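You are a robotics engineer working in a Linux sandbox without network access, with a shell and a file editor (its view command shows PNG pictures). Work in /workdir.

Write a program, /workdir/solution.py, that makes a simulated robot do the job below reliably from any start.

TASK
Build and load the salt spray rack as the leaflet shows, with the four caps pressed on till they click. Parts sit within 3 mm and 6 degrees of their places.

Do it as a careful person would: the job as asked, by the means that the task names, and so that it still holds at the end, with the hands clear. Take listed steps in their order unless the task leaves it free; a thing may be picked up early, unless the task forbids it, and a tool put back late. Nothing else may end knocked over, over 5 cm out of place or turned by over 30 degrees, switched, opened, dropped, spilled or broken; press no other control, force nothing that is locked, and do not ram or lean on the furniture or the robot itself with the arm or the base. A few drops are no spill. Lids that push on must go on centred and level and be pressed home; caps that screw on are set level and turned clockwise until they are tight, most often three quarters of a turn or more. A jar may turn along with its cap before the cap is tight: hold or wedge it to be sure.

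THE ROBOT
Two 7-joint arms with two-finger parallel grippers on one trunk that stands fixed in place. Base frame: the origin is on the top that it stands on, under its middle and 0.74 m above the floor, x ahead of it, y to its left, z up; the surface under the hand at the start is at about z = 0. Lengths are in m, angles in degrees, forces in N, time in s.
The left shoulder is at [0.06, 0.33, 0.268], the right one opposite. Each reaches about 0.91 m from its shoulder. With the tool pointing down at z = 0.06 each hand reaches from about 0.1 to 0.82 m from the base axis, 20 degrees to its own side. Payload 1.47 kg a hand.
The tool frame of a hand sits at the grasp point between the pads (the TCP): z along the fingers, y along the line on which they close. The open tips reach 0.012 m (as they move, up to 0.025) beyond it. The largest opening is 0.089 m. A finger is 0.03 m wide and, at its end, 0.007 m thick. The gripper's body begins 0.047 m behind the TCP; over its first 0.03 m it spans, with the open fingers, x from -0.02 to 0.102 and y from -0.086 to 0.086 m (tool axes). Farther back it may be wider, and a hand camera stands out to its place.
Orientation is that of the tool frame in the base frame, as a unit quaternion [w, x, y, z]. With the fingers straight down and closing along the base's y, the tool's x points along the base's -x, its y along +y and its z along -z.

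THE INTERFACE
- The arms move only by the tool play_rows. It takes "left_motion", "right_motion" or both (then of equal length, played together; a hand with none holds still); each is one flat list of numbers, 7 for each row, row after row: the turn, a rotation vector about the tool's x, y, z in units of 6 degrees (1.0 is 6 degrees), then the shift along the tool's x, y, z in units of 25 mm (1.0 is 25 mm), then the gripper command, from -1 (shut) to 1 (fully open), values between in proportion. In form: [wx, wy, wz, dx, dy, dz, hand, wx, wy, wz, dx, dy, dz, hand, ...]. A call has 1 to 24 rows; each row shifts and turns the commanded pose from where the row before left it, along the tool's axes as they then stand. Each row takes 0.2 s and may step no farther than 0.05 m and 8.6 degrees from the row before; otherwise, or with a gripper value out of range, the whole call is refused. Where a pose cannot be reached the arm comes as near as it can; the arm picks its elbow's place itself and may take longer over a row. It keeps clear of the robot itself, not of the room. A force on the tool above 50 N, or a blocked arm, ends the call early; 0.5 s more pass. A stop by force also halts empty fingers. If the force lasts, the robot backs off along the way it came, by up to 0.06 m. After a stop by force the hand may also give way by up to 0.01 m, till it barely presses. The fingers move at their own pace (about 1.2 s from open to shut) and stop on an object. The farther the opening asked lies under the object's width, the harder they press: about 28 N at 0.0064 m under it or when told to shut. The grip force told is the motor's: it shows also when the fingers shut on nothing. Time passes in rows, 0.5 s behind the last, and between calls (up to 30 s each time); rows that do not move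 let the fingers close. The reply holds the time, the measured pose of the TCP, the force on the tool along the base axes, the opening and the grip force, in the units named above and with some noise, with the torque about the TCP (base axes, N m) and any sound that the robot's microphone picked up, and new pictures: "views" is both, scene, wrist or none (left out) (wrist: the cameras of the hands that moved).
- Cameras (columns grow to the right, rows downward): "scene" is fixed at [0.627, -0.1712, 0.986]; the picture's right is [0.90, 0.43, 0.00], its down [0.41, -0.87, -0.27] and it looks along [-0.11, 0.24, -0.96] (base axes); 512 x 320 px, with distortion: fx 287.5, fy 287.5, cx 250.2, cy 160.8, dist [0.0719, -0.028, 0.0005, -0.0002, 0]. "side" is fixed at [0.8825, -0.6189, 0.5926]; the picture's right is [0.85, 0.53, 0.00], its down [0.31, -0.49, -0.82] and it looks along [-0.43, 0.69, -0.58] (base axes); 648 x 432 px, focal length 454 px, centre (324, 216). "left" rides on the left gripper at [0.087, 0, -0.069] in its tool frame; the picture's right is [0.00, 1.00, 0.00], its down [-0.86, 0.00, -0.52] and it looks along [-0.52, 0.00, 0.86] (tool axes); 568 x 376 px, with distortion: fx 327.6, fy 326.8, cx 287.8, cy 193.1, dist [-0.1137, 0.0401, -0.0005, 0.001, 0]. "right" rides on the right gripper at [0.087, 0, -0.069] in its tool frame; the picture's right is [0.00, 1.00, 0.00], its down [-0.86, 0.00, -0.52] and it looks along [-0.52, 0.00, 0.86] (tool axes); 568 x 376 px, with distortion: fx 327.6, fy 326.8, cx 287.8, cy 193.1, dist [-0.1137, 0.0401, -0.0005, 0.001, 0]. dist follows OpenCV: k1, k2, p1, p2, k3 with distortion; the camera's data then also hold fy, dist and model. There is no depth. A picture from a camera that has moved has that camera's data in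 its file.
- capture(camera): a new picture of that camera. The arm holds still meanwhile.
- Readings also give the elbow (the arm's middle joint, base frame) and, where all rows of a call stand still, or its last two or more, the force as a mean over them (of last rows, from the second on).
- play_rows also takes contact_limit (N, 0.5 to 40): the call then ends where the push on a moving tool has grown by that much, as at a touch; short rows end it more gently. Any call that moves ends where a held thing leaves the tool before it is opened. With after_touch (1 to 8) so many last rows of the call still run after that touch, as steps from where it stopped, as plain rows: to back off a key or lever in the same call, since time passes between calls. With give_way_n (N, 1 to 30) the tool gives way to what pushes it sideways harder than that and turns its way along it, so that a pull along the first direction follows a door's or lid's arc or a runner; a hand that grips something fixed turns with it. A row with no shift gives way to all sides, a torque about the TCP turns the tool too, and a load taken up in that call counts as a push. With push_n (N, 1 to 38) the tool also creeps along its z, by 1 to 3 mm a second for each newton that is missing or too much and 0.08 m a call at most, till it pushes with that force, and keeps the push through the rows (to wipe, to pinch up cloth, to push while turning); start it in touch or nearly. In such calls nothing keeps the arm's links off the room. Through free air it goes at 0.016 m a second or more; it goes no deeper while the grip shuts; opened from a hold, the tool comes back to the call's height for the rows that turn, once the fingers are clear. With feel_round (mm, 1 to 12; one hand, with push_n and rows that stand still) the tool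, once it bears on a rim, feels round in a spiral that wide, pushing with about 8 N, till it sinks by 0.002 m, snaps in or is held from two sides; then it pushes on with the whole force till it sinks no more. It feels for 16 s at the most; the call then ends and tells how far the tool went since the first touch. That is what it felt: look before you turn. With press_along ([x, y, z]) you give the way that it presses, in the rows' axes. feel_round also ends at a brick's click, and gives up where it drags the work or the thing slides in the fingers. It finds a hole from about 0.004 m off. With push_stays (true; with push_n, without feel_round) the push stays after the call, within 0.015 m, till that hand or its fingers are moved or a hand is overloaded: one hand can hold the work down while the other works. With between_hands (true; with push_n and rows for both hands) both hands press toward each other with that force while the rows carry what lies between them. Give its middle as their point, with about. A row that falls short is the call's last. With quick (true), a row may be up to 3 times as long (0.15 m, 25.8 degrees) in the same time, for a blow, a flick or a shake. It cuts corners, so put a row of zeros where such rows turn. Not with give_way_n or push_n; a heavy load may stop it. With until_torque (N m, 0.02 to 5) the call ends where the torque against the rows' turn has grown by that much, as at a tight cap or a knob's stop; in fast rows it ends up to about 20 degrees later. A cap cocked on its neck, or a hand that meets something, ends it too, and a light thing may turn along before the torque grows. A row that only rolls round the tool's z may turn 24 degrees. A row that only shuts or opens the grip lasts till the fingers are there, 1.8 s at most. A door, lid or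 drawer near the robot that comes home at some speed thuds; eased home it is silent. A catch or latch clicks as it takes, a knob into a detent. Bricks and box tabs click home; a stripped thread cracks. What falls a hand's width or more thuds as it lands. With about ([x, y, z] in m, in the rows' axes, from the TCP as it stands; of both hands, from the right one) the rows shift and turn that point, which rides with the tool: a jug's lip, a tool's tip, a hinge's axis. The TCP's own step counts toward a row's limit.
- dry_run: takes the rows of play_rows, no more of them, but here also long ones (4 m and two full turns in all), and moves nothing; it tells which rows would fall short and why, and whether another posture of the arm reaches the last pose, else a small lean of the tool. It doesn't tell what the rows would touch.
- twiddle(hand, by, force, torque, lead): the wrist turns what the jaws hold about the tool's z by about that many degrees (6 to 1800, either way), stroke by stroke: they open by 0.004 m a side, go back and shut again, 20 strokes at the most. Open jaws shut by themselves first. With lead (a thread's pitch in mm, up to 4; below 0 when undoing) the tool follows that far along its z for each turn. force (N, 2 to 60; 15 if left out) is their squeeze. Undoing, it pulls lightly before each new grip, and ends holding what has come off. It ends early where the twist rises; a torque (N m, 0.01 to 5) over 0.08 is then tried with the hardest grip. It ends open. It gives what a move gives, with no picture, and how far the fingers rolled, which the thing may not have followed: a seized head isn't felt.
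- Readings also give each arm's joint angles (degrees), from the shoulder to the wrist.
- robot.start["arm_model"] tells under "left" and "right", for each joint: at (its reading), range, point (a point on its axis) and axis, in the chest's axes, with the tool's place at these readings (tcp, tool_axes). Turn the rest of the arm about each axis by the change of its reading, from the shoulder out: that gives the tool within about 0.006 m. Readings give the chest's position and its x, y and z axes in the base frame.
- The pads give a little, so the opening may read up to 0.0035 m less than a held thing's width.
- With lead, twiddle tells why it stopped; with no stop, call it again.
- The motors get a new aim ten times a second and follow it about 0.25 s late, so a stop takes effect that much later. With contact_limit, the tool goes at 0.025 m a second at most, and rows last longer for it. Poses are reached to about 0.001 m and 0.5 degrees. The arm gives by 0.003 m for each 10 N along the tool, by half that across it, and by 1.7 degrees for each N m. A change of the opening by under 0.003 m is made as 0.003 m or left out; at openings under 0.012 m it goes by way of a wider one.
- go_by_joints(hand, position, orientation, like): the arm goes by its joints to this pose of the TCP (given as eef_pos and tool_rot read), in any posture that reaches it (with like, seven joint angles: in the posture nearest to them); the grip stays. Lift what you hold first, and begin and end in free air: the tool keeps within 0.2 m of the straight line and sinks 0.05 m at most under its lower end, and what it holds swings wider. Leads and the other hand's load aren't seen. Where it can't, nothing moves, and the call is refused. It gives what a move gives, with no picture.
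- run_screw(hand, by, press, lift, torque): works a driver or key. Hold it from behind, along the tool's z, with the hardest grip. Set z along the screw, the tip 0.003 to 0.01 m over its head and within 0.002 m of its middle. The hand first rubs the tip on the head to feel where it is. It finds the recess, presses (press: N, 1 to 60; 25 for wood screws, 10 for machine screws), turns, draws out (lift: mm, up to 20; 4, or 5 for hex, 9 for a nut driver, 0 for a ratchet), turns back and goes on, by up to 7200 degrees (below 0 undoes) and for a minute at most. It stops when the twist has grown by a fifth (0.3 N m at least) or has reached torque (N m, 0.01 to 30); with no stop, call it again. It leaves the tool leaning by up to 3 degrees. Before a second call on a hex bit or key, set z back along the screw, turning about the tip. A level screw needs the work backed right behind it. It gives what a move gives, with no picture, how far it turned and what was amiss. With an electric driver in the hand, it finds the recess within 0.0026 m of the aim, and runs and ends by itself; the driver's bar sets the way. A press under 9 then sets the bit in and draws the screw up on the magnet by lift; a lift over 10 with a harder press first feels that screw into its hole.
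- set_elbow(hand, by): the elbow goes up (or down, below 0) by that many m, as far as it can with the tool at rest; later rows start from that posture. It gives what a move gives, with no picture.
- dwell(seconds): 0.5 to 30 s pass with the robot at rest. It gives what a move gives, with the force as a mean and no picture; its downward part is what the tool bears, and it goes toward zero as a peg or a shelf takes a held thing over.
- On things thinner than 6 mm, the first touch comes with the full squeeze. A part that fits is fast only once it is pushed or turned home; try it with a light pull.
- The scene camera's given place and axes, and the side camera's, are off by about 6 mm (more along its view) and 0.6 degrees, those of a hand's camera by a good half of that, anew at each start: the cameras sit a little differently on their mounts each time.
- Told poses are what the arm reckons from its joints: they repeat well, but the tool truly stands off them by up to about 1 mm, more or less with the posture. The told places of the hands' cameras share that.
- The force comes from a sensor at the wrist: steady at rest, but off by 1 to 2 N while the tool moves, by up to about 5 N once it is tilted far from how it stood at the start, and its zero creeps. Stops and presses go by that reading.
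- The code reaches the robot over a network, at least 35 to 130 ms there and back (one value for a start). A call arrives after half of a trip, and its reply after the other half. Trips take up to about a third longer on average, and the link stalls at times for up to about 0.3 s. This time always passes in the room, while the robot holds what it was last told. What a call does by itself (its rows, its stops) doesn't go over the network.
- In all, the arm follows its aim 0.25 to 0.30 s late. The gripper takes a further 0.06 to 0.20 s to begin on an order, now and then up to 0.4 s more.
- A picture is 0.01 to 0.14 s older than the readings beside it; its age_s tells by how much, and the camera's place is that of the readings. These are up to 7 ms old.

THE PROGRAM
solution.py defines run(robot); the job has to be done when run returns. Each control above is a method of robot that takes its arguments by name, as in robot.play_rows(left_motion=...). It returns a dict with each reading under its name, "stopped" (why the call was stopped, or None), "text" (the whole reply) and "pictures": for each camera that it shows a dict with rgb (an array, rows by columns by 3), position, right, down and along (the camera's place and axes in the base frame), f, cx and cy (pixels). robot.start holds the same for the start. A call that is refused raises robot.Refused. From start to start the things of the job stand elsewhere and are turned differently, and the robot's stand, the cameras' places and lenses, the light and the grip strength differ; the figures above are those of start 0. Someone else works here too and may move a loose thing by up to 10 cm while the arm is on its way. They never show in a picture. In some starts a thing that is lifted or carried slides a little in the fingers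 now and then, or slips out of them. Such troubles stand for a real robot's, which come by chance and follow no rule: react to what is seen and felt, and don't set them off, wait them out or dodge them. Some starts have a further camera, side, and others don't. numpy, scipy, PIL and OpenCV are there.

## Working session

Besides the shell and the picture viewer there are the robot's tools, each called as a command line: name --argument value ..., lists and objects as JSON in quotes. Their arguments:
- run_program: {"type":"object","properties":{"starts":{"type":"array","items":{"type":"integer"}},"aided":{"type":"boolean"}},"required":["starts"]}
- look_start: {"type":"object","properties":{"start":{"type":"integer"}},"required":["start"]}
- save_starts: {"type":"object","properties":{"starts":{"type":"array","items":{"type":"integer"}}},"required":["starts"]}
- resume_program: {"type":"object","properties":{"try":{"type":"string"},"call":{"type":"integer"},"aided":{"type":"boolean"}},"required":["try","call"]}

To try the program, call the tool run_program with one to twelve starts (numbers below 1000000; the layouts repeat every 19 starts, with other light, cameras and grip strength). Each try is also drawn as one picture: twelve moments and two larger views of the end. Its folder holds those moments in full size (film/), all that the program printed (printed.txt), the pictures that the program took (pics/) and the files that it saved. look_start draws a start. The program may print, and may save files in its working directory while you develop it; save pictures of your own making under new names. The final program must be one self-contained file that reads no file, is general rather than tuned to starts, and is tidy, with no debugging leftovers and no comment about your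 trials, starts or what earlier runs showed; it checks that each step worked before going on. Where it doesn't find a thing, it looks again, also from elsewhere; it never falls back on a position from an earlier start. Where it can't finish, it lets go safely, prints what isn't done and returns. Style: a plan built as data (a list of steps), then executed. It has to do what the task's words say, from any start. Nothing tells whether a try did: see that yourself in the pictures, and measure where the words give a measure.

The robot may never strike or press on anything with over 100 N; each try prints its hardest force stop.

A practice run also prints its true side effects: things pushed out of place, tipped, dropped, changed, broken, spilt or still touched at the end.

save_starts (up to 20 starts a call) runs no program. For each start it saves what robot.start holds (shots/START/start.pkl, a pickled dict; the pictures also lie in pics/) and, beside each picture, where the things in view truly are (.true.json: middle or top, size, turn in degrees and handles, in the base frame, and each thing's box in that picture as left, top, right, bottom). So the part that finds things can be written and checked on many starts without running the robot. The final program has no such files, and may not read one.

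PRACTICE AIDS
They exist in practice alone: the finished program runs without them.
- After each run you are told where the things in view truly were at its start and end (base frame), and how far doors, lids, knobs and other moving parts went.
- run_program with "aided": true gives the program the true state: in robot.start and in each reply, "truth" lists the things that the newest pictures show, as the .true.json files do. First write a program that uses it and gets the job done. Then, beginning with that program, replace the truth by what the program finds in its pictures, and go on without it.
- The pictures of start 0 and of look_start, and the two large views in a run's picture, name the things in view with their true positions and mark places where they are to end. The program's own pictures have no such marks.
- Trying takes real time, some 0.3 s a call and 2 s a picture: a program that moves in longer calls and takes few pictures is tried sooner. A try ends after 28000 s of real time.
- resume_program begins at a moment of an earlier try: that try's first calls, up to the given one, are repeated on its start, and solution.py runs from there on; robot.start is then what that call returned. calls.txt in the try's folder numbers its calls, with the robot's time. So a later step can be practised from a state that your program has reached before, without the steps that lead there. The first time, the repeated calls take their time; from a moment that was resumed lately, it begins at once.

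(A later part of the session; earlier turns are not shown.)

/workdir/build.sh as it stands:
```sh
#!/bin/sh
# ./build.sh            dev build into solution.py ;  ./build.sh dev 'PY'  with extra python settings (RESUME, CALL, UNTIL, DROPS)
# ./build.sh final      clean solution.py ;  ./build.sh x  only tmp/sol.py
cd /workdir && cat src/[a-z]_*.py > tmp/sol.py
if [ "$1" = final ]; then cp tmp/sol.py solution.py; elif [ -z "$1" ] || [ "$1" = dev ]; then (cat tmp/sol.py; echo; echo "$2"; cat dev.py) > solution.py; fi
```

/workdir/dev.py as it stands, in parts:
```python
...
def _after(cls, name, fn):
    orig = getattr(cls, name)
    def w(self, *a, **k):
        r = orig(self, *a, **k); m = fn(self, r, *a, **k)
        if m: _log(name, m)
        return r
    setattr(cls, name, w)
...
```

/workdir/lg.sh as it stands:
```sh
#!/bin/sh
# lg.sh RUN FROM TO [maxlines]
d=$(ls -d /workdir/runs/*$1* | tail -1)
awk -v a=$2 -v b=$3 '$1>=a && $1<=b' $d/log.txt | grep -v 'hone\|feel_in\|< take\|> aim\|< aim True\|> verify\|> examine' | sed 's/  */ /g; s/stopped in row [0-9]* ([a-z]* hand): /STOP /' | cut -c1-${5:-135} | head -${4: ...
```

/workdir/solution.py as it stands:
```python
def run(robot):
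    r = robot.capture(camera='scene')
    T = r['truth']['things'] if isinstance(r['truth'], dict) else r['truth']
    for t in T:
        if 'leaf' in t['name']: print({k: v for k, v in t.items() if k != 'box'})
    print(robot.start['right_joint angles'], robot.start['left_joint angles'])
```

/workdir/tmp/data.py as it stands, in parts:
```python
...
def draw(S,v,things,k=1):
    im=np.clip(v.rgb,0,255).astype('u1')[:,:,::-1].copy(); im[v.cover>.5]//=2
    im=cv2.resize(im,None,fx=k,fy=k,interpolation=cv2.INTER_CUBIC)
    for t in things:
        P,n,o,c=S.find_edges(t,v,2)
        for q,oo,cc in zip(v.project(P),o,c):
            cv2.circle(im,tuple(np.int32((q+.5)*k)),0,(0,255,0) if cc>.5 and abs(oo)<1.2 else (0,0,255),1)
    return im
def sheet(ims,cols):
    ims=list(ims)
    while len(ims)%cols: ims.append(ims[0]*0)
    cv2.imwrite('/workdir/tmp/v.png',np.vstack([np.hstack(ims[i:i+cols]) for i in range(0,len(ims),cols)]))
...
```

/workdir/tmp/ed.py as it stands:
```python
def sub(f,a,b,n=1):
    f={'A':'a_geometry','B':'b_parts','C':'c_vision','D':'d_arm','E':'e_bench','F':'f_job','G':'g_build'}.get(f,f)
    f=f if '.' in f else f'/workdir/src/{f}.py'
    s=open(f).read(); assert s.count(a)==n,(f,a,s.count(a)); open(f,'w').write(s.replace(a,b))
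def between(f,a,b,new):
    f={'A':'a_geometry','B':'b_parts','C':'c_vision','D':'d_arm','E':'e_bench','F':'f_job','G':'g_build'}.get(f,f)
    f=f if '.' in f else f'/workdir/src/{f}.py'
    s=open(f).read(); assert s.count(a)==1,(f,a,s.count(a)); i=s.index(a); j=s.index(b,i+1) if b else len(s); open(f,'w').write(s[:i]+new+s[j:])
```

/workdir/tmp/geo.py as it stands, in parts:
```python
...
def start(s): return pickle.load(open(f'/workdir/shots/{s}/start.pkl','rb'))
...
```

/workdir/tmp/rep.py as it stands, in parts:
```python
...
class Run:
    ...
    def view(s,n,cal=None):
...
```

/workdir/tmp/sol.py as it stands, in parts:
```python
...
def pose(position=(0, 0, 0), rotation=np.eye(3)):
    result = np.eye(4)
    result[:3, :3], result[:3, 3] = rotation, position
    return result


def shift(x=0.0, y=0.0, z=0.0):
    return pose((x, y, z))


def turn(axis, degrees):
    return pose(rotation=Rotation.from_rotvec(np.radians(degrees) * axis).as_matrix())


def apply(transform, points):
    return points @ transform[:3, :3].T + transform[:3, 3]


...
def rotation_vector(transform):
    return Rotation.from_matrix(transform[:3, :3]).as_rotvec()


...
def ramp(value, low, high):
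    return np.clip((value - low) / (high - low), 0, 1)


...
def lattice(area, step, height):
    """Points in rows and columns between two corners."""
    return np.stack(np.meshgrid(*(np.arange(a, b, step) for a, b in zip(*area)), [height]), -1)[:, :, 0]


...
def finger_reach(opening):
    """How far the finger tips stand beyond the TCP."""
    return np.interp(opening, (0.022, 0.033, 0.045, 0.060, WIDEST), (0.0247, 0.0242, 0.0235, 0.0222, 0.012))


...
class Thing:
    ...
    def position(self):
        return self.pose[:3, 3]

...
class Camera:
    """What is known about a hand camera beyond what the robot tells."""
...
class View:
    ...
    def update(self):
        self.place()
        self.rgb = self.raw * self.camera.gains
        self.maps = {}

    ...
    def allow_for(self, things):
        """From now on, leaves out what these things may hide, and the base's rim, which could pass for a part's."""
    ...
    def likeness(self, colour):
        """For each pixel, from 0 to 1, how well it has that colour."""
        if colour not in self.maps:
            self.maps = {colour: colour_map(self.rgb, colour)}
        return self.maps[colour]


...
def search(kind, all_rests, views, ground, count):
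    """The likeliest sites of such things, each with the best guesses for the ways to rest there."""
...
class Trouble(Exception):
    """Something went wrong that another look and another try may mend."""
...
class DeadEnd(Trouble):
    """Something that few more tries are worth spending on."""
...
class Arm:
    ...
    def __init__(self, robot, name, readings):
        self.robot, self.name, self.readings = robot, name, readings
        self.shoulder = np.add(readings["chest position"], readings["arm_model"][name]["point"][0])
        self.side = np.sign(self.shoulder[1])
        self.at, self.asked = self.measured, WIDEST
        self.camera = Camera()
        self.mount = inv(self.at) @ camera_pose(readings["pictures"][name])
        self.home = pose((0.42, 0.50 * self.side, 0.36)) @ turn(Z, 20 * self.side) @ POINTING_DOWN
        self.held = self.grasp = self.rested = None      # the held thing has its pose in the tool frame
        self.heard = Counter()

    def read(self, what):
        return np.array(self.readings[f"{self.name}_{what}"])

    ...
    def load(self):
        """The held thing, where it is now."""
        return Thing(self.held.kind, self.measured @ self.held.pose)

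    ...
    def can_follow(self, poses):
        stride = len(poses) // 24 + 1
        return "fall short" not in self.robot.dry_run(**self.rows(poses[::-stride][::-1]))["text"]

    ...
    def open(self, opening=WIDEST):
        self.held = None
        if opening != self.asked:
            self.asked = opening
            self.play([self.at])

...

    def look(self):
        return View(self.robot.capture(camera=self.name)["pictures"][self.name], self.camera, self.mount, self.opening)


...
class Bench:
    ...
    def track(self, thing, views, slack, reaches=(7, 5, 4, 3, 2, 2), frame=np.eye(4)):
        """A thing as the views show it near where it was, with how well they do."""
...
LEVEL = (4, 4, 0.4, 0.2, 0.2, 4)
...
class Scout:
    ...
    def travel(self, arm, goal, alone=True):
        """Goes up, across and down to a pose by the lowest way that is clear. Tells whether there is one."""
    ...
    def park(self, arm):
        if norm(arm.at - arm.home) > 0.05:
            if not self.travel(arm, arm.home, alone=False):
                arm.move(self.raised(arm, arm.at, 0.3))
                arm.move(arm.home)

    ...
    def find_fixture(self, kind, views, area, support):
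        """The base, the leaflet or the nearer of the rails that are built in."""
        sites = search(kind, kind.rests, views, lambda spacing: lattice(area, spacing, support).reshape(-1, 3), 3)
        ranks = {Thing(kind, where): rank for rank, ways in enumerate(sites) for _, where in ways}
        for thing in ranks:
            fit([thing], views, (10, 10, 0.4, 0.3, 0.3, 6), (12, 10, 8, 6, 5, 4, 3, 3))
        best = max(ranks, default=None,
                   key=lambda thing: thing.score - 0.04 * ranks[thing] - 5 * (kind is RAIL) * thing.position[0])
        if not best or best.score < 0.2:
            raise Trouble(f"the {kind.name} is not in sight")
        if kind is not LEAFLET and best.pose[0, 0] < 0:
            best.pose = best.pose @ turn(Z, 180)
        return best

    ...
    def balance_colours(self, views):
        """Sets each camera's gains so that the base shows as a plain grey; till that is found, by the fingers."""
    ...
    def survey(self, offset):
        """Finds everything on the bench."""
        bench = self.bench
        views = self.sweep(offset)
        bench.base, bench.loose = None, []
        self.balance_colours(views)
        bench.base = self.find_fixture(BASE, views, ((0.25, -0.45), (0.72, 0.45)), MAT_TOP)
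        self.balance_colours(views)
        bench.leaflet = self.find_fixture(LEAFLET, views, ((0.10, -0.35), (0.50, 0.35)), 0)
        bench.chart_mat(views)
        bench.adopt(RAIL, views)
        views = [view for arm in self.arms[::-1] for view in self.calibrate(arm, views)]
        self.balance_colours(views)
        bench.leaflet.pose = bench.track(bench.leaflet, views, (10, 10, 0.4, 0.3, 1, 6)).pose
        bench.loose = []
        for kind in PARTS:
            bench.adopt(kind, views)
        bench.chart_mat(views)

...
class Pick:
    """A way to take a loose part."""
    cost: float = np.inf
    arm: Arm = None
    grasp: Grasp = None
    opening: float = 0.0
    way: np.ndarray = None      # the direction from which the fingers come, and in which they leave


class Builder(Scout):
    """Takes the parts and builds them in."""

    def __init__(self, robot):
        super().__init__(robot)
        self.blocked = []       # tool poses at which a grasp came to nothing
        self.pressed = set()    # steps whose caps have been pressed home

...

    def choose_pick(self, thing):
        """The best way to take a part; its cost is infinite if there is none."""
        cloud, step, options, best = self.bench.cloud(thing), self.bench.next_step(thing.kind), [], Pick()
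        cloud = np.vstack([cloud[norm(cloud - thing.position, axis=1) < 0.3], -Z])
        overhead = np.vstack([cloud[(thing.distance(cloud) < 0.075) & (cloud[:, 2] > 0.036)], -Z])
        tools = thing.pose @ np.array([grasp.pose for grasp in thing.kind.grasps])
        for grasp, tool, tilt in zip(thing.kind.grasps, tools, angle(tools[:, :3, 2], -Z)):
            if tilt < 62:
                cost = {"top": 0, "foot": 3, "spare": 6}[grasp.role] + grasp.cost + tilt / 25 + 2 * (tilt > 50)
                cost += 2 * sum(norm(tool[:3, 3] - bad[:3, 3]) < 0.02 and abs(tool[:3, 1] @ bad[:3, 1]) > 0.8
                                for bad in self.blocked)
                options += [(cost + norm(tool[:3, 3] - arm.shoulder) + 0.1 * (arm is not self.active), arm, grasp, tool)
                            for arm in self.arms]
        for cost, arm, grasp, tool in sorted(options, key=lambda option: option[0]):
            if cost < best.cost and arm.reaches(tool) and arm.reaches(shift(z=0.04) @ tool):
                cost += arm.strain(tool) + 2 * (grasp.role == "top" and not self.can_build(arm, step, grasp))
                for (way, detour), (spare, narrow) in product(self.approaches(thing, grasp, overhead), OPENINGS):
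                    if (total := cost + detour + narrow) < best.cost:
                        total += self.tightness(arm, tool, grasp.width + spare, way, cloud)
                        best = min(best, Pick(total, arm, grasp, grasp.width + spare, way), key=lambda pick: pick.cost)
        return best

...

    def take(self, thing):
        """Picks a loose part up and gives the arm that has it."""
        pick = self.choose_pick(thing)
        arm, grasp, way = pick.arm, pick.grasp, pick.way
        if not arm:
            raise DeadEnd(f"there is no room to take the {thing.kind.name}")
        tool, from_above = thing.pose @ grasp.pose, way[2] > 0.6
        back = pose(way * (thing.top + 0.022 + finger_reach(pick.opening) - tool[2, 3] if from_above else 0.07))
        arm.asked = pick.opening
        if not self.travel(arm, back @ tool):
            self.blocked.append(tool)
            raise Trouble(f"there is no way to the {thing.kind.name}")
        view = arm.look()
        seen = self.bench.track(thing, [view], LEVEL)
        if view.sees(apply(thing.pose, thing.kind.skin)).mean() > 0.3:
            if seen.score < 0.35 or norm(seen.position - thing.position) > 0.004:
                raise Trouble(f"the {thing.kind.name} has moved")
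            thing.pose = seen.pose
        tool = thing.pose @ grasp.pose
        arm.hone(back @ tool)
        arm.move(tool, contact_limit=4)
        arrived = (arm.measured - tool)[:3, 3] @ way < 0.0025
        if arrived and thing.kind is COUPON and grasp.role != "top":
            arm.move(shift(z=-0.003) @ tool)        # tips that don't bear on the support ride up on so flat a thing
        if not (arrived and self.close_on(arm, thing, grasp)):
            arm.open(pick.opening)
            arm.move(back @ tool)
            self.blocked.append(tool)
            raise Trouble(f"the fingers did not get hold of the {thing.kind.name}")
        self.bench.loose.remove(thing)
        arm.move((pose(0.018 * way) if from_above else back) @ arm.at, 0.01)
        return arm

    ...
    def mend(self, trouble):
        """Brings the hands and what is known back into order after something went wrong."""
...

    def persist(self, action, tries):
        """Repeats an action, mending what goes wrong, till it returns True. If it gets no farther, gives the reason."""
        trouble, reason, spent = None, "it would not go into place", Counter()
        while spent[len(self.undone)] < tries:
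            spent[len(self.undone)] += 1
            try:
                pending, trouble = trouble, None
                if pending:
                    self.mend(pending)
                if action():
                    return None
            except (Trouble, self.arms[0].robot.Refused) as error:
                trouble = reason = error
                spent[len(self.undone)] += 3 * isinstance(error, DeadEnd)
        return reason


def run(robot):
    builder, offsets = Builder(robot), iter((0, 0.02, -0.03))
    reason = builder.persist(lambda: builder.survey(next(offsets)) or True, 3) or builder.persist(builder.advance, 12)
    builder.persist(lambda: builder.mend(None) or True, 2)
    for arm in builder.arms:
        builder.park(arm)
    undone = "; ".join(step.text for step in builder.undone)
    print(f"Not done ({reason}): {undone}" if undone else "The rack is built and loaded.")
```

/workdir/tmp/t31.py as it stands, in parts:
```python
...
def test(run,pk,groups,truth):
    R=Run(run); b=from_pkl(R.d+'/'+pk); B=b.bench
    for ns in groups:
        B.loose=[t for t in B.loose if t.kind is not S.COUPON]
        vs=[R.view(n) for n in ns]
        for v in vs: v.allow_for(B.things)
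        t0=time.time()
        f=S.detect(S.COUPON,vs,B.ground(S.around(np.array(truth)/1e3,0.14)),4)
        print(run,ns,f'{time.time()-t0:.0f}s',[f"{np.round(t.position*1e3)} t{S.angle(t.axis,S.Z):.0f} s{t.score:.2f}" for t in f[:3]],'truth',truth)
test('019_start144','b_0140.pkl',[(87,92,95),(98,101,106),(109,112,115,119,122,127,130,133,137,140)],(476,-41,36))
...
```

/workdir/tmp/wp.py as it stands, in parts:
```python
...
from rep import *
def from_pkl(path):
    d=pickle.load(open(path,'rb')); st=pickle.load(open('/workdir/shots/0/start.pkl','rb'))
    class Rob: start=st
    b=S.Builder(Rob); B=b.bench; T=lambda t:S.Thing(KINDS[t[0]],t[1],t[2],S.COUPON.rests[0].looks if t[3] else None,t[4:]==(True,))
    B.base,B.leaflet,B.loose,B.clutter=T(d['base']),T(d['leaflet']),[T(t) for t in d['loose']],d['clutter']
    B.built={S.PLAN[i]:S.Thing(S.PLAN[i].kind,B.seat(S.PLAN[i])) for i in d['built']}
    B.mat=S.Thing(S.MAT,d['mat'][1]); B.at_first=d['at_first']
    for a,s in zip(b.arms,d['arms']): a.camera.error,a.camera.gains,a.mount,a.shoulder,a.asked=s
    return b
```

```bash
cd /workdir && cat > tmp/t58.py <<'E'
from wp import *
for run in sys.argv[1:]:
    R=Run(run); ns=[n for n in R.files if n>61]; out=[]
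    L=[t for t in R.view(ns[0]).things if t.kind is S.LEAFLET][0]
    print(run,L.position*1e3,'corner dist',min(np.linalg.norm(S.apply(L.pose,S.LEAFLET.vertices)-(.06,-.33,.268),axis=1))*1e3)
    for i in range(0,len(ns),12):
        vs=[R.view(n) for n in ns[i:i+12]]
        for v in vs: v.allow_for([t for t in v.things if t.kind is not S.LEAFLET])
        t=S.Thing(S.LEAFLET,L.pose); S.fit([t],vs,(10,10,.4,.3,.3,6),(12,10,8,6,4,3,2))
        print('  ',ns[i],(t.position-L.position)*1e3,np.degrees(S.rotation_vector(t.pose@S.inv(L.pose)))[2].round(1),round(t.score,2),end='')
    print()
E
cd tmp; OMP_NUM_THREADS=1 python t58.py 031_start224 031_start227 030_start219 029_start212; cd ..; python - <<'E'
import pickle,numpy as np
for i in range(19):
    s=pickle.load(open(f'/workdir/shots/{i}/start.pkl','rb'))
    if i in (0,3,9,10,15,18): print(i,s['right_joint angles'],s['left_joint angles'],s['right_eef_pos'],s['left_eef_pos'])
E
```

```text
031_start224 [201.1 -58.2 133. ] corner dist 89.35907431562197
   67 [0.9 0.3 1.6] 0.4 0.87   141 [-0.2  0.7  0.6] 0.7 0.96   222 [-1.3  0.6  0.1] 0.0 0.97   296 [ 0.6 -0.5  0.1] 0.1 0.93   394 [1.4 1.  0.5] 0.3 0.43   482 [-5.1  3.7 -0.1] 2.0 0.47   567 [-4.7  4.5 -0. ] 1.4 0.48
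031_start227 [215.2   1.2 133.4] corner dist 145.64004204013145
   67 [ 0.8 -0.1  1.5] 0.2 0.71   140 [-1.3 -0.2  0.3] 0.8 0.91   222 [-0.6 -1.2  0.1] 0.0 1.0   301 [-0.8 -0.5  0.1] 0.4 0.87   403 [-0.6 -0.6 -0. ] -0.0 0.75   507 [-0.6  0.   0.2] 0.0 0.74   592 [0.4 0.1 0.5] 0.0 0.73
030_start219 [205.6 -54.4 133.7] corner dist 94.83183972159739
   67 [ 0.6 -0.4  1. ] 0.4 0.75   140 [-0.5 -0.5  0.4] 0.7 0.93   223 [ 0.1 -0.6  0.1] 0.2 0.94   301 [ 7.4 -3.3  0.1] 1.4 0.86   409 [ 4.8 -3.6 -0.1] 1.2 0.37   518 [ 7.  -4.4  0.2] 2.1 0.75   587 [ 3.6 -2.3 -0.2] 1.7 0.68
029_start212 [212.9 -59.5 133.2] corner dist 96.8930122022588
   67 [-0.1  0.3  0.7] 0.4 0.8   137 [-1.   0.2  0.4] 0.6 0.9   219 [-1.2 -0.7  0.1] -0.0 0.88   299 [ 0.6 -0.5  0.2] -0.1 0.94   404 [ 2.1 -3.1  0.1] 0.1 0.37   517 [ 6.3 -4.2  0.5] 1.5 0.84   631 [ 2.  -2.9  0.1] 0.1 0.63   703 [ 7.2 -4.1  0.8] 1.6 0.8
0 [83.1, -20.9, -51.4, 122.6, -17.1, 71.6, -140.8] [34.1, -30.8, -16.6, 127.6, -8.5, 82.2, -159.1] [0.4353, -0.1578, 0.2689] [0.382, 0.2616, 0.3281]
3 [93.3, -29.8, -64.0, 121.2, -27.5, 74.8, -139.6] [61.3, -25.9, -23.5, 123.9, -10.2, 80.3, -138.3] [0.4608, -0.2043, 0.2632] [0.3653, 0.1413, 0.3231]
9 [58.9, -25.9, -21.2, 119.8, -9.1, 84.5, -139.6] [38.1, -21.2, -16.2, 126.4, -6.0, 74.1, -155.3] [0.3637, -0.1452, 0.3499] [0.4137, 0.2074, 0.2926]
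10 [48.6, -18.5, -11.3, 115.4, -3.6, 82.8, -141.8] [64.5, -27.0, -43.5, 115.9, -18.3, 84.6, -153.8] [0.3755, -0.1103, 0.3492] [0.4416, 0.2702, 0.3411]
15 [62.1, -27.4, -24.6, 125.7, -11.1, 79.6, -137.9] [39.0, -14.3, -14.3, 126.0, -3.7, 67.9, -153.4] [0.3632, -0.1467, 0.317] [0.4301, 0.1702, 0.2606]
18 [64.1, -29.4, -25.2, 119.9, -12.1, 87.1, -137.6] [36.8, -24.8, -16.4, 126.6, -7.0, 77.4, -156.7] [0.3579, -0.1595, 0.3583] [0.403, 0.2275, 0.309]
```

```bash
cd /workdir && cat > tmp/e3.py <<'E'
from ed import *
sub('G','''        self.blocked = []       # tool poses at which a grasp came to nothing
''','''        self.missed = []        # tool poses at which a grasp came to nothing
        self.barred = []        # tool poses to which the arm found no way
''')
sub('G','''    def choose_pick(self, thing):''','''    def doubt(self, tool):
        """The cost of a tool pose for being like those that have failed at the same spot."""
        missed, barred = ([bad for bad in poses if norm((tool - bad)[:3, 3]) < 0.02]
                          for poses in (self.missed, self.barred))
        closing_alike = sum(abs(tool[:3, 1] @ bad[:3, 1]) > 0.8 for bad in missed)
        return 2 * closing_alike + 20 * sum(ramp(norm(tool - bad), 0.4, 0) for bad in barred)

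    def choose_pick(self, thing):''')
sub('G','''                cost += 2 * sum(norm(tool[:3, 3] - bad[:3, 3]) < 0.02 and abs(tool[:3, 1] @ bad[:3, 1]) > 0.8
                                for bad in self.blocked)
''','''                cost += self.doubt(tool)
''')
between('G','    def take(self, thing):','        view = arm.look()\n        seen = self.bench.track(thing, [view], LEVEL)','''    def reach_for(self, thing):
        """Brings a hand to the start of the best pick that it can get to. Gives the pick and the step back to there."""
        for _ in range(10):
            pick = self.choose_pick(thing)
            arm = pick.arm
            if not arm:
                raise DeadEnd(f"there is no room to take the {thing.kind.name}")
            tool = thing.pose @ pick.grasp.pose
            over_it = thing.top + 0.022 + finger_reach(pick.opening) - tool[2, 3]
            back = pose(pick.way * (over_it if pick.from_above else 0.07))
            arm.asked = pick.opening
            if self.travel(arm, back @ tool) and arm.can_follow([tool]):
                return pick, back
            self.barred.append(tool)
        raise DeadEnd(f"there is no way to the {thing.kind.name}")

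    def take(self, thing):
        """Picks a loose part up and gives the arm that has it."""
        pick, back = self.reach_for(thing)
        arm, grasp, way = pick.arm, pick.grasp, pick.way
''')
sub('G','self.blocked.append(tool)','self.missed.append(tool)')
sub('G','if from_above else back','if pick.from_above else back')
sub('G','''and in which they leave

''','''and in which they leave

    @property
    def from_above(self):
        return self.way[2] > 0.6

''')
sub('D','''        self.camera = Camera()
''','''        self.first_angles = self.read("joint angles").tolist()
        self.camera = Camera()
''')
sub('D','''    def look(self):''','''    def turn_shoulder_back(self):
        """With the hand staying in place, turns the bulky shoulder toward where it stood clear of things at first."""
        like = self.first_angles[:3] + self.read("joint angles").tolist()[3:]
        self.readings.update(self.robot.go_by_joints(hand=self.name, position=self.read("eef_pos").tolist(),
                                                     orientation=self.read("tool_rot").tolist(), like=like))

    def look(self):''')
sub('G','''    def persist(self, action, tries):''','''    def withdraw(self):
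        """Puts down what is still held and takes both arms clear of everything."""
        self.mend(None)
        for arm in self.arms:
            self.park(arm)
        for arm in self.arms:
            arm.turn_shoulder_back()
        return True

    def persist(self, action, tries):''')
sub('G','''    builder.persist(lambda: builder.mend(None) or True, 2)
    for arm in builder.arms:
        builder.park(arm)
''','''    builder.persist(builder.withdraw, 2)
''')
E
cd tmp && python e3.py && cd .. && grep -n blocked src/*.py dev.py; cat >> dev.py <<'E'
_after(Arm, 'turn_shoulder_back', lambda s, r: f"{s.name} {s.read('joint angles')} {s.read('eef_pos') * 1e3} elbow {s.read('elbow') * 1e3}")
E
./build.sh dev "RESUME='/workdir/runs/031_start224/b_0493.pkl'; CALL=493
_i0 = Arm.__init__
def _i1(self, *a):
    _i0(self, *a); self.first_angles = {'right': [62.1, -27.4, -24.6], 'left': [39.0, -14.3, -14.3]}[self.name]
Arm.__init__ = _i1"; ls runs/031_start224/b_0493.pkl
```

```text
runs/031_start224/b_0493.pkl
```

resume_program --try "031_start224" --call 493

```text
start 224: the program ran to its end; ended at 920 s after 237 calls; force stops 0; side effects: none; picture: runs/034_start224/film.png
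truly, at the start (base frame, m): steel coupon middle [0.345, 0.25, 0.045], turned 90.0 degrees; rack post middle [0.355, -0.23, 0.058], turned 90.0 degrees; rack post middle [0.355, -0.295, 0.058], turned 90.0 degrees; rack post middle [0.425, -0.23, 0.058], turned 90.0 degrees; rack post middle [0.425, -0.295, 0.058], turned 90.0 degrees; hanging rail middle [0.503, -0.05, 0.023], turned 90.0 degrees; yellow zinc specimen bolt middle [0.425, 0.13, 0.04], turned 90.0 degrees; black oxide specimen bolt middle [0.269, 0.213, 0.03], turned 120.0 degrees; hanging rail middle [0.565, -0.05, 0.023], turned 90.0 degrees; yellow zinc specimen bolt middle [0.336, 0.175, 0.04], turned -1.0 degrees; black oxide specimen bolt middle [0.273, 0.28, 0.03], turned -149.0 degrees; post cap middle [0.257, -0.354, 0.009], turned -44.0 degrees; post cap middle [0.625, -0.261, 0.009], turned 52.0 degrees; post cap middle [0.557, -0.334, 0.019], turned 0.0 degrees; post cap middle [0.62, -0.186, 0.009], turned 128.0 degrees; salt spray rack leaflet middle [0.182, -0.058, 0.133], turned 90.0 degrees
truly, at the end (base frame, m): steel coupon middle [0.39, -0.049, 0.069], turned 90.0 degrees; rack post middle [0.346, -0.145, 0.068], turned 75.0 degrees; rack post middle [0.345, 0.045, 0.068], turned 171.0 degrees; rack post middle [0.436, -0.145, 0.068], turned 101.0 degrees; rack post middle [0.436, 0.045, 0.068], turned 91.0 degrees; hanging rail middle [0.345, -0.05, 0.099], turned 90.0 degrees; yellow zinc specimen bolt middle [0.436, -0.095, 0.084], turned 89.0 degrees; black oxide specimen bolt middle [0.346, -0.095, 0.084], turned -30.0 degrees; hanging rail middle [0.436, -0.05, 0.099], turned 90.0 degrees; yellow zinc specimen bolt middle [0.346, -0.005, 0.084], turned -91.0 degrees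; black oxide specimen bolt middle [0.435, -0.006, 0.084], turned -92.0 degrees; post cap middle [0.436, 0.045, 0.113], turned 43.0 degrees; post cap middle [0.345, 0.045, 0.113], turned -138.0 degrees; post cap middle [0.346, -0.145, 0.113], turned -116.0 degrees; post cap middle [0.436, -0.145, 0.113], turned 110.0 degrees; blue t-shirt middle [0.238, -0.522, 0.044], its own corners (two of the hem, then the upper outer ends) [[0.23, -0.428, 0.003], [0.256, -0.532, 0.002], [0.109, -0.441, 0.012], [0.297, -0.453, 0.001]], the middle of its top edge [0.206, -0.632, 0.005], 12% lying open
The rack is built and loaded.
calls 730 pics 33 t 920.3 real 749 []
```

```bash
cd /workdir; ./lg.sh 034_start224 505 545 40 110 | grep 'choose\|NO WAY\|close_on\|insert'; grep turn_shoulder runs/034_start224/log.txt; ./lg.sh 031_start222 0 100 30 150 | grep -v 'adopt\|calibrate'; cat > tmp/t59.py <<'E'
from wp import *
R=Run('031_start222'); ns=[n for n in R.files if n<=39]; print(ns)
vs=[R.view(n,cal=1) for n in ns]
ims=[]
for v in [vs[i] for i in (0,1,4,5,6,9)]:
    a=draw(v,[],.5); m=v.likeness('paper'); v.rgb=np.dstack([m*255]*3); ims.append(np.vstack([a,draw(v,[],.5)]))
sheet(ims,3)
E
cd tmp; OMP_NUM_THREADS=1 python t59.py
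```

```text
 505 travel NO WAY right P[ 196.2 -319.2 63. ]
 505 choose_pick 9.5 right top/-24 c1.7 w22 open38 way[0. 0. 1.]
 518 close_on True right top/-24 w22.1 F27.8 off[-0.3 0.5 0.3] tw28
 536 choose_pick 0.5 right top/0 c0.0 w22 open38 way[0. 0. 1.]
 729  turn_shoulder_back right [ 43.3 -29.7 -52.3 110.1 -22.3  89.3  15.4] [ 419.1 -501.8  358.5] elbow [   3.  -441.3  538. ]
 730  turn_shoulder_back left [ 18.6 -19.3 -35.9 110.6 -11.4  85.6   5.2] [420.4 500.5 359.2] elbow [ 16.  376.9 558.8]
 0 > survey 0
 39 find_fixture base[490.1 -97.8 22.2] t0 s0.62
 39 !! survey the leaflet is not in sight
 39 > mend the leaflet is not in sight
 39 > survey 0.02
 76 find_fixture base[490.4 -97.5 22.2] t0 s0.57
 76 find_fixture leaflet[ 300.3 -112.5 132.1] t29 s0.61
 76 chart_mat board[ 545.5 -100. -0. ] t0 s0.63 clutter 8163
 98 track leaflet [v63, v66, v69, v73, v76] d[-1.3 0.4 1.4] r[-0.2 -0.2 -0. ] s0.79
 98 chart_mat board[545.2 -99.5 -0.1] t0 s0.93 clutter 2898
 98 > attempt coupon into the slot
[7, 10, 13, 17, 20, 26, 29, 32, 36, 39]
```

View /workdir/tmp/v.png

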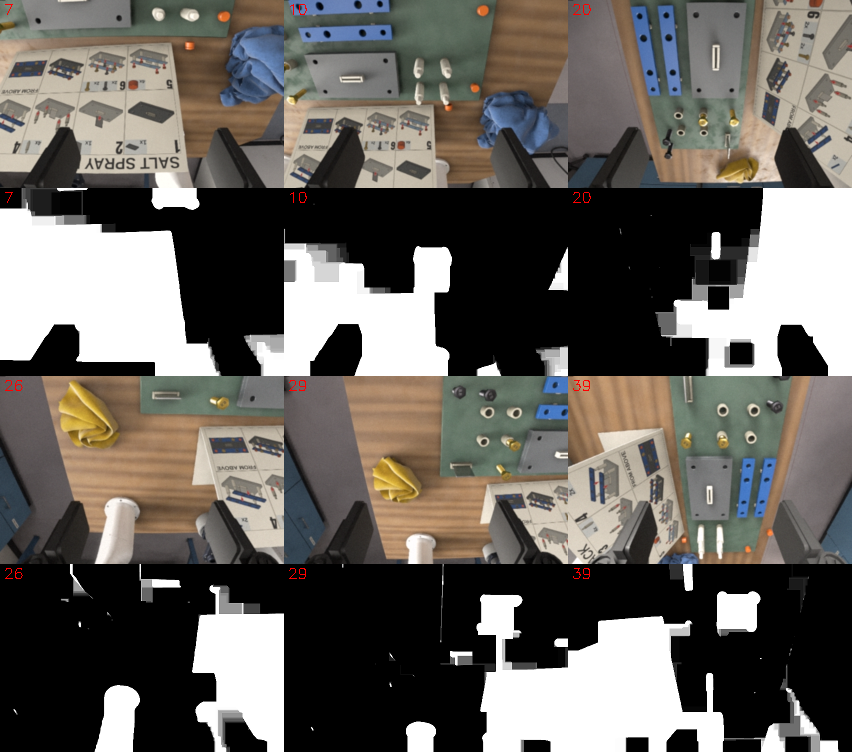

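```bash
cd /workdir && cat > tmp/t60.py <<'E'
from wp import *
import time
st=pickle.load(open('/workdir/shots/0/start.pkl','rb'))
class Rob: start=st
for run in sys.argv[1:]:
    R=Run(run); ns=[n for n in R.files][:10]
    b=S.Builder(Rob); vs=[R.view(n) for n in ns]
    for v in vs: v.camera=b.arms[v.hand=='left'].camera
    b.balance_colours(vs); b.bench.base=b.find_fixture(S.BASE,vs,((0.25,-0.45),(0.72,0.45)),S.MAT_TOP); b.balance_colours(vs)
    L=[t for t in R.view(list(R.files)[-1]).things if t.kind is S.LEAFLET][0]
    out=[]; t0=time.time()
    for ways in S.search(S.LEAFLET,S.LEAFLET.rests,vs,lambda sp:S.lattice(((0.10,-0.35),(0.50,0.35)),sp,0).reshape(-1,3),3):
        for r,w in ways:
            t=S.Thing(S.LEAFLET,w); S.fit([t],vs,(10,10,.4,.3,.3,6),(12,10,8,6,5,4,3,3))
            yaw=lambda P:np.degrees(S.rotation_vector(P@S.inv(L.pose)))[2]
            out.append(f"{((w[:2,3]-L.position[:2])*1e3).round()}{yaw(w):.0f}->{((t.position-L.position)[:2]*1e3).round()}{t.score:.2f}")
    print(run[-3:],f'base {b.bench.base.score:.2f}',' | '.join(out).replace('. ',' ').replace('.]',']').replace('  ',' '),f'{time.time()-t0:.0f}s')
E
cd tmp; OMP_NUM_THREADS=1 python t60.py ../runs/029* ../runs/030* ../runs/031*
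```

```text
210 base 0.51 [13 6]-2->[4 3]0.74 | [-143 -102]-12->[-139 -100]0.13 | [-23  6]-7->[-20  5]0.24 1s
211 base 0.30 [2 2]-0->[ 2 -2]0.57 | [-46  2]-0->[-53  3]0.20 | [-22 -82]-21->[-21 -79]0.16 1s
212 base 0.57 [ 7 10]1->[0 4]0.74 | [-17 -86]-14->[-14 -85]0.16 | [-113 -98]-9->[-119 -99]0.15 1s
213 base 0.39 [3 2]-1->[3 6]0.43 | [-33  2]-6->[-29 12]0.16 | [39 2]10->[35 0]0.12 1s
214 base 0.44 [ 6 13]1->[0 1]0.50 | [-114 -47]1->[-107 -46]0.23 | [-18 -95]-15->[-21 -95]0.14 1s
215 base 0.44 [-1 -9]-1->[-1 -2]0.42 | [47 3]4->[43 6]0.16 | [-13 -81]-27->[-14 -79]0.12 0s
216 base 0.64 [7 4]-0->[-1 2]0.69 | [-41  4]-5->[-37  7]0.18 | [43 -8]-21->[44 -7]0.12 1s
217 base 0.56 [9 4]-2->[1 3]0.51 | [-63 -8]3->[-69 -9]0.21 | [45 -8]-22->[47 -4]0.11 1s
218 base 0.67 [15 4]-4->[-1 -1]0.68 | [-21 -20]17->[-23 -18]0.19 | [ -9 -92]-19->[-12 -90]0.11 1s
219 base 0.74 [2 4]1->[-0 -1]0.68 | [-94 -92]-9->[-90 -94]0.19 | [50 4]1->[46 -1]0.11 1s
220 base 0.48 [12 5]2->[2 3]0.54 | [-24 -19]-18->[-26 -18]0.13 | [-156 -43]-8->[-160 -37]0.13 0s
221 base 0.44 [9 4]-3->[1 2]0.47 | [-195 -104]-3->[-202 -101]0.19 | [-39 -8]7->[-40 -6]0.16 0s
222 base 0.62 [17 2]-7->[18 1]0.13 | [-19  2]13->[-21  2]0.11 | [-187 -46]-12->[-190 -45]0.14 1s
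223 base 0.59 [-1 -5]2->[ 1 -0]0.59 | [-181 -137]-8->[-183 -141]0.10 | [-49 -5]2->[-56 -1]0.17 1s
224 base 0.58 [ 7 -4]1->[ 3 -1]0.68 | [ -89 -100]-10->[ -84 -100]0.21 | [-41 -88]-20->[-46 -91]0.17 1s
225 base 0.37 [5 9]-0->[ 1 -2]0.42 | [ 17 -87]-5->[ 10 -92]0.10 | [-43 -3]5->[-48 -7]0.14 1s
226 base 0.34 [5 7]-4->[3 4]0.45 | [-19 91]17->[-19 89]0.11 | [ -7 -101]-9->[ -4 -102]0.21 1s
227 base 0.50 [ 5 -3]-0->[-0 3]0.62 | [-31 21]-21->[-30 20]0.13 | [-43 -3]-0->[-45 -0]0.18 0s
```

```bash
cd /workdir && grep -h 'track leaflet' runs/0[123]*/log.txt | awk '{print $NF}' | sort | head -8 | tr '\n' ' '; cat > tmp/e4.py <<'E'
from ed import *
sub('F','''        ranks = {Thing(kind, where): rank for rank, ways in enumerate(sites) for _, where in ways}
''','''        starts = [shift(x) @ turn(Z, yaw) for x, yaw in product((0, -0.015, 0.015), (0, -6, 6))]
        ranks = {Thing(kind, pose(where[:3, 3]) @ start @ pose(rotation=where[:3, :3])): rank
                 for rank, ways in enumerate(sites) for (_, where), start in product(ways, starts)}
''')
sub('F','''        bench.leaflet.pose = bench.track(bench.leaflet, views, (10, 10, 0.4, 0.3, 1, 6)).pose
''','''        bench.leaflet = bench.track(bench.leaflet, views, (10, 10, 0.4, 0.3, 1, 6))
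        if bench.leaflet.score < 0.35:
            raise Trouble("the leaflet is not where it seemed to be")
''')
E
cd tmp && python e4.py && cd .. && ./build.sh dev && cat tmp/replay.py | head -40; cd tmp; (OMP_NUM_THREADS=1 timeout 560 python replay.py 031_start222 029_start211 031_start226 031_start225 > o1.txt 2>&1 & OMP_NUM_THREADS=1 timeout 560 python replay.py 029_start213 029_start215 030_start221 029_start214 > o2.txt 2>&1; wait); cat o1.txt o2.txt | cut -c1-200
```

```text
s0.37 s0.65 s0.66 s0.67 s0.70 s0.71 s0.71 s0.72 """Offline survey of a recorded run -> builder with calibrated cameras"""
from rep import *
def surveyed(R,full=True):
    st=pickle.load(open(f'/workdir/shots/{R.start%19}/start.pkl','rb'))
    class Rob: start=st
    b=S.Builder(Rob); queue=sorted(R.files)
    def look(arm):
        n=queue.pop(0); m=R.state(n); assert arm.name in R.files[n][1]
        v=S.View(load(R.files[n][1]),arm.camera,np.array(m['mount']),m['opening']); v.n=n; return v
    b.travel=lambda *a,**k: True
    for a in b.arms: a.look=lambda a=a: look(a)
    if not full:
        ad=b.bench.adopt; b.bench.adopt=lambda k,*a: ad(k,*a) if k is S.RAIL else None
    b.survey(0)
    def view(n):
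        v=R.view(n); v.camera=b.arms[v.hand=='left'].camera; v.update(); return v
    b.view=view
    return b
def origin(R):
    c=[t for t in truth(R.start%19) if 'coupon' in t['name']][0]['centre']; return np.array([c[0]+.045,c[1]-.3,0])
def err(R,t):
    T=[u for u in truth(R.start%19) if t.kind.name.split()[0] in u['name'] and not (t.kind is S.POST and 'cap' in u['name'])]
    u=min(T,key=lambda u:np.linalg.norm(t.position-u['centre'])); return (t.position-u['centre'])*1e3
if __name__=='__main__':
    for d in sys.argv[1:]:
        import time; t0=time.time(); R=Run(d); b=surveyed(R)
        print(d,(b.bench.base.position-origin(R))*1e3,*[f"{a.camera.error[:3]*1e3}{np.degrees(a.camera.error[3:]).round(2).tolist()}" for a in b.arms])
        print("  ",len(b.bench.loose),*[f"{t.kind.name[:3]}{t.score:.2f}"+(f"X{t.position*1e3}" if np.linalg.norm(err(R,t))>4 else "") for t in b.bench.loose],"%.0fs"%(time.time()-t0))
Traceback (most recent call last):
  File "/workdir/tmp/replay.py", line 26, in <module>
    import time; t0=time.time(); R=Run(d); b=surveyed(R)
                                             ~~~~~~~~^^^
  File "/workdir/tmp/replay.py", line 14, in surveyed
    b.survey(0)
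    ~~~~~~~~^^^
  File "/workdir/tmp/sol.py", line 1296, in survey
    views = [view for arm in self.arms[::-1] for view in self.calibrate(arm, views)]
                                                         ~~~~~~~~~~~~~~^^^^^^^^^^^^
  File "/workdir/tmp/sol.py", line 1259, in calibrate
    views.append(arm.look())
                 ~~~~~~~~^^
  File "/workdir/tmp/replay.py", line 11, in <lambda>
    for a in b.arms: a.look=lambda a=a: look(a)
                                        ~~~~^^^
  File "/workdir/tmp/replay.py", line 8, in look
    n=queue.pop(0); m=R.state(n); assert arm.name in R.files[n][1]
                                         ^^^^^^^^^^^^^^^^^^^^^^^^^
AssertionError
029_start213 [ 0.2  0.  22. ] [ 3.5 -0.3 10.1][-0.06, 0.78, -0.47] [ 4.8  0.4 -4.3][-0.04, -0.14, 0.06]
   15 rai0.96 rai0.90 pos0.84 pos0.83 pos0.78 pos0.77 yel0.67 yel0.52 bla0.88 bla0.76 cap0.99 cap0.98 cap0.90 cap0.62 cou0.95 56s
029_start215 [-0.3  0.3 22. ] [2.5 0.4 5.2][0.16, 0.16, 0.49] [1.5 1.5 9.2][0.07, -0.16, -0.19]
   15 rai0.94 rai0.89 pos0.84 pos0.83 pos0.78 pos0.75 yel0.69 yel0.45 bla0.89 bla0.82 cap1.00 cap1.00 cap1.00 cap0.99 cou0.94 54s
030_start221 [ 0.7  0.6 22. ] [-0.3  0.4 -5.8][0.21, 0.33, 0.02] [ 1.1 -1.6 -2.3][-0.34, 0.12, 0.27]
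   15 rai0.89 rai0.84 pos0.77 pos0.72 pos0.71 pos0.70 yel0.87 yel0.46 bla0.79 bla0.76 cap1.00 cap0.97 cap0.96 cap0.72 cou0.91 53s
029_start214 [-0.1 -0.  22. ] [-1.3  1.3  1.1][-0.03, 0.33, 0.16] [-0.4 -1.1 -2.1][0.2, 0.19, -0.05]
   15 rai0.94 rai0.87 pos0.92 pos0.92 pos0.82 pos0.80 yel0.81 yel0.79 bla0.92 bla0.88 cap1.00 cap1.00 cap1.00 cap0.95 cou0.95 54s
```

```bash
cd /workdir && grep 'track leaflet' runs/0[123]*/log.txt | grep 's0.37' | cut -c1-200; r=$(grep -l 'track leaflet.*s0.37' runs/0[123]*/log.txt); grep 'find_fixture leaflet' $r; cd tmp; OMP_NUM_THREADS=1 timeout 560 python replay.py 029_start211 031_start226 031_start225 | cut -c1-200; cd ..; cp -r src tmp/src_034; awk 'length>120' src/*.py
```

```text
runs/019_start139/log.txt:  61   track leaflet [v26, v29, v32, v36, v39] d[ 1.1 -0.7 -0. ] r[0.2 0.1 0.4] s0.37
  39   find_fixture leaflet[260.1   8.9 131.6] t30 s0.30
029_start211 [ 0.5 -0.3 22. ] [-4.7  4.8  3. ][0.51, 0.09, -0.31] [-3.6  1.9  2.6][-0.23, -0.18, -0.05]
   15 rai0.92 rai0.82 pos0.85 pos0.83 pos0.81 pos0.76 yel0.55 yel0.41 bla0.89 bla0.89 cap1.00 cap0.98 cap0.86 cap0.77 cou0.96 54s
031_start226 [-0.1  0.8 22. ] [3.5 3.7 1.4][0.09, 0.54, -0.15] [ 2.5 -0.  -3.4][-0.13, -0.36, 0.22]
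   15 rai0.96 rai0.91 pos0.83 pos0.80 pos0.77 pos0.74 yel0.84 yel0.67 bla0.96 bla0.90 cap1.00 cap1.00 cap1.00 cap0.98 cou0.93 60s
031_start225 [-0.2  1.6 22. ] [-0.5  2.  -0.8][0.08, -0.24, -0.08] [ 1.8 -3.5 -1.2][0.13, -0.44, 0.03]
   15 rai0.91 rai0.88 pos0.80 pos0.74 pos0.73 pos0.67 yel0.73 yel0.67 bla0.85 bla0.65 cap1.00 cap0.99 cap0.99 cap0.89 cou0.86 57s
```

```bash
cd /workdir && ./build.sh dev
```

```text
(no output)
```

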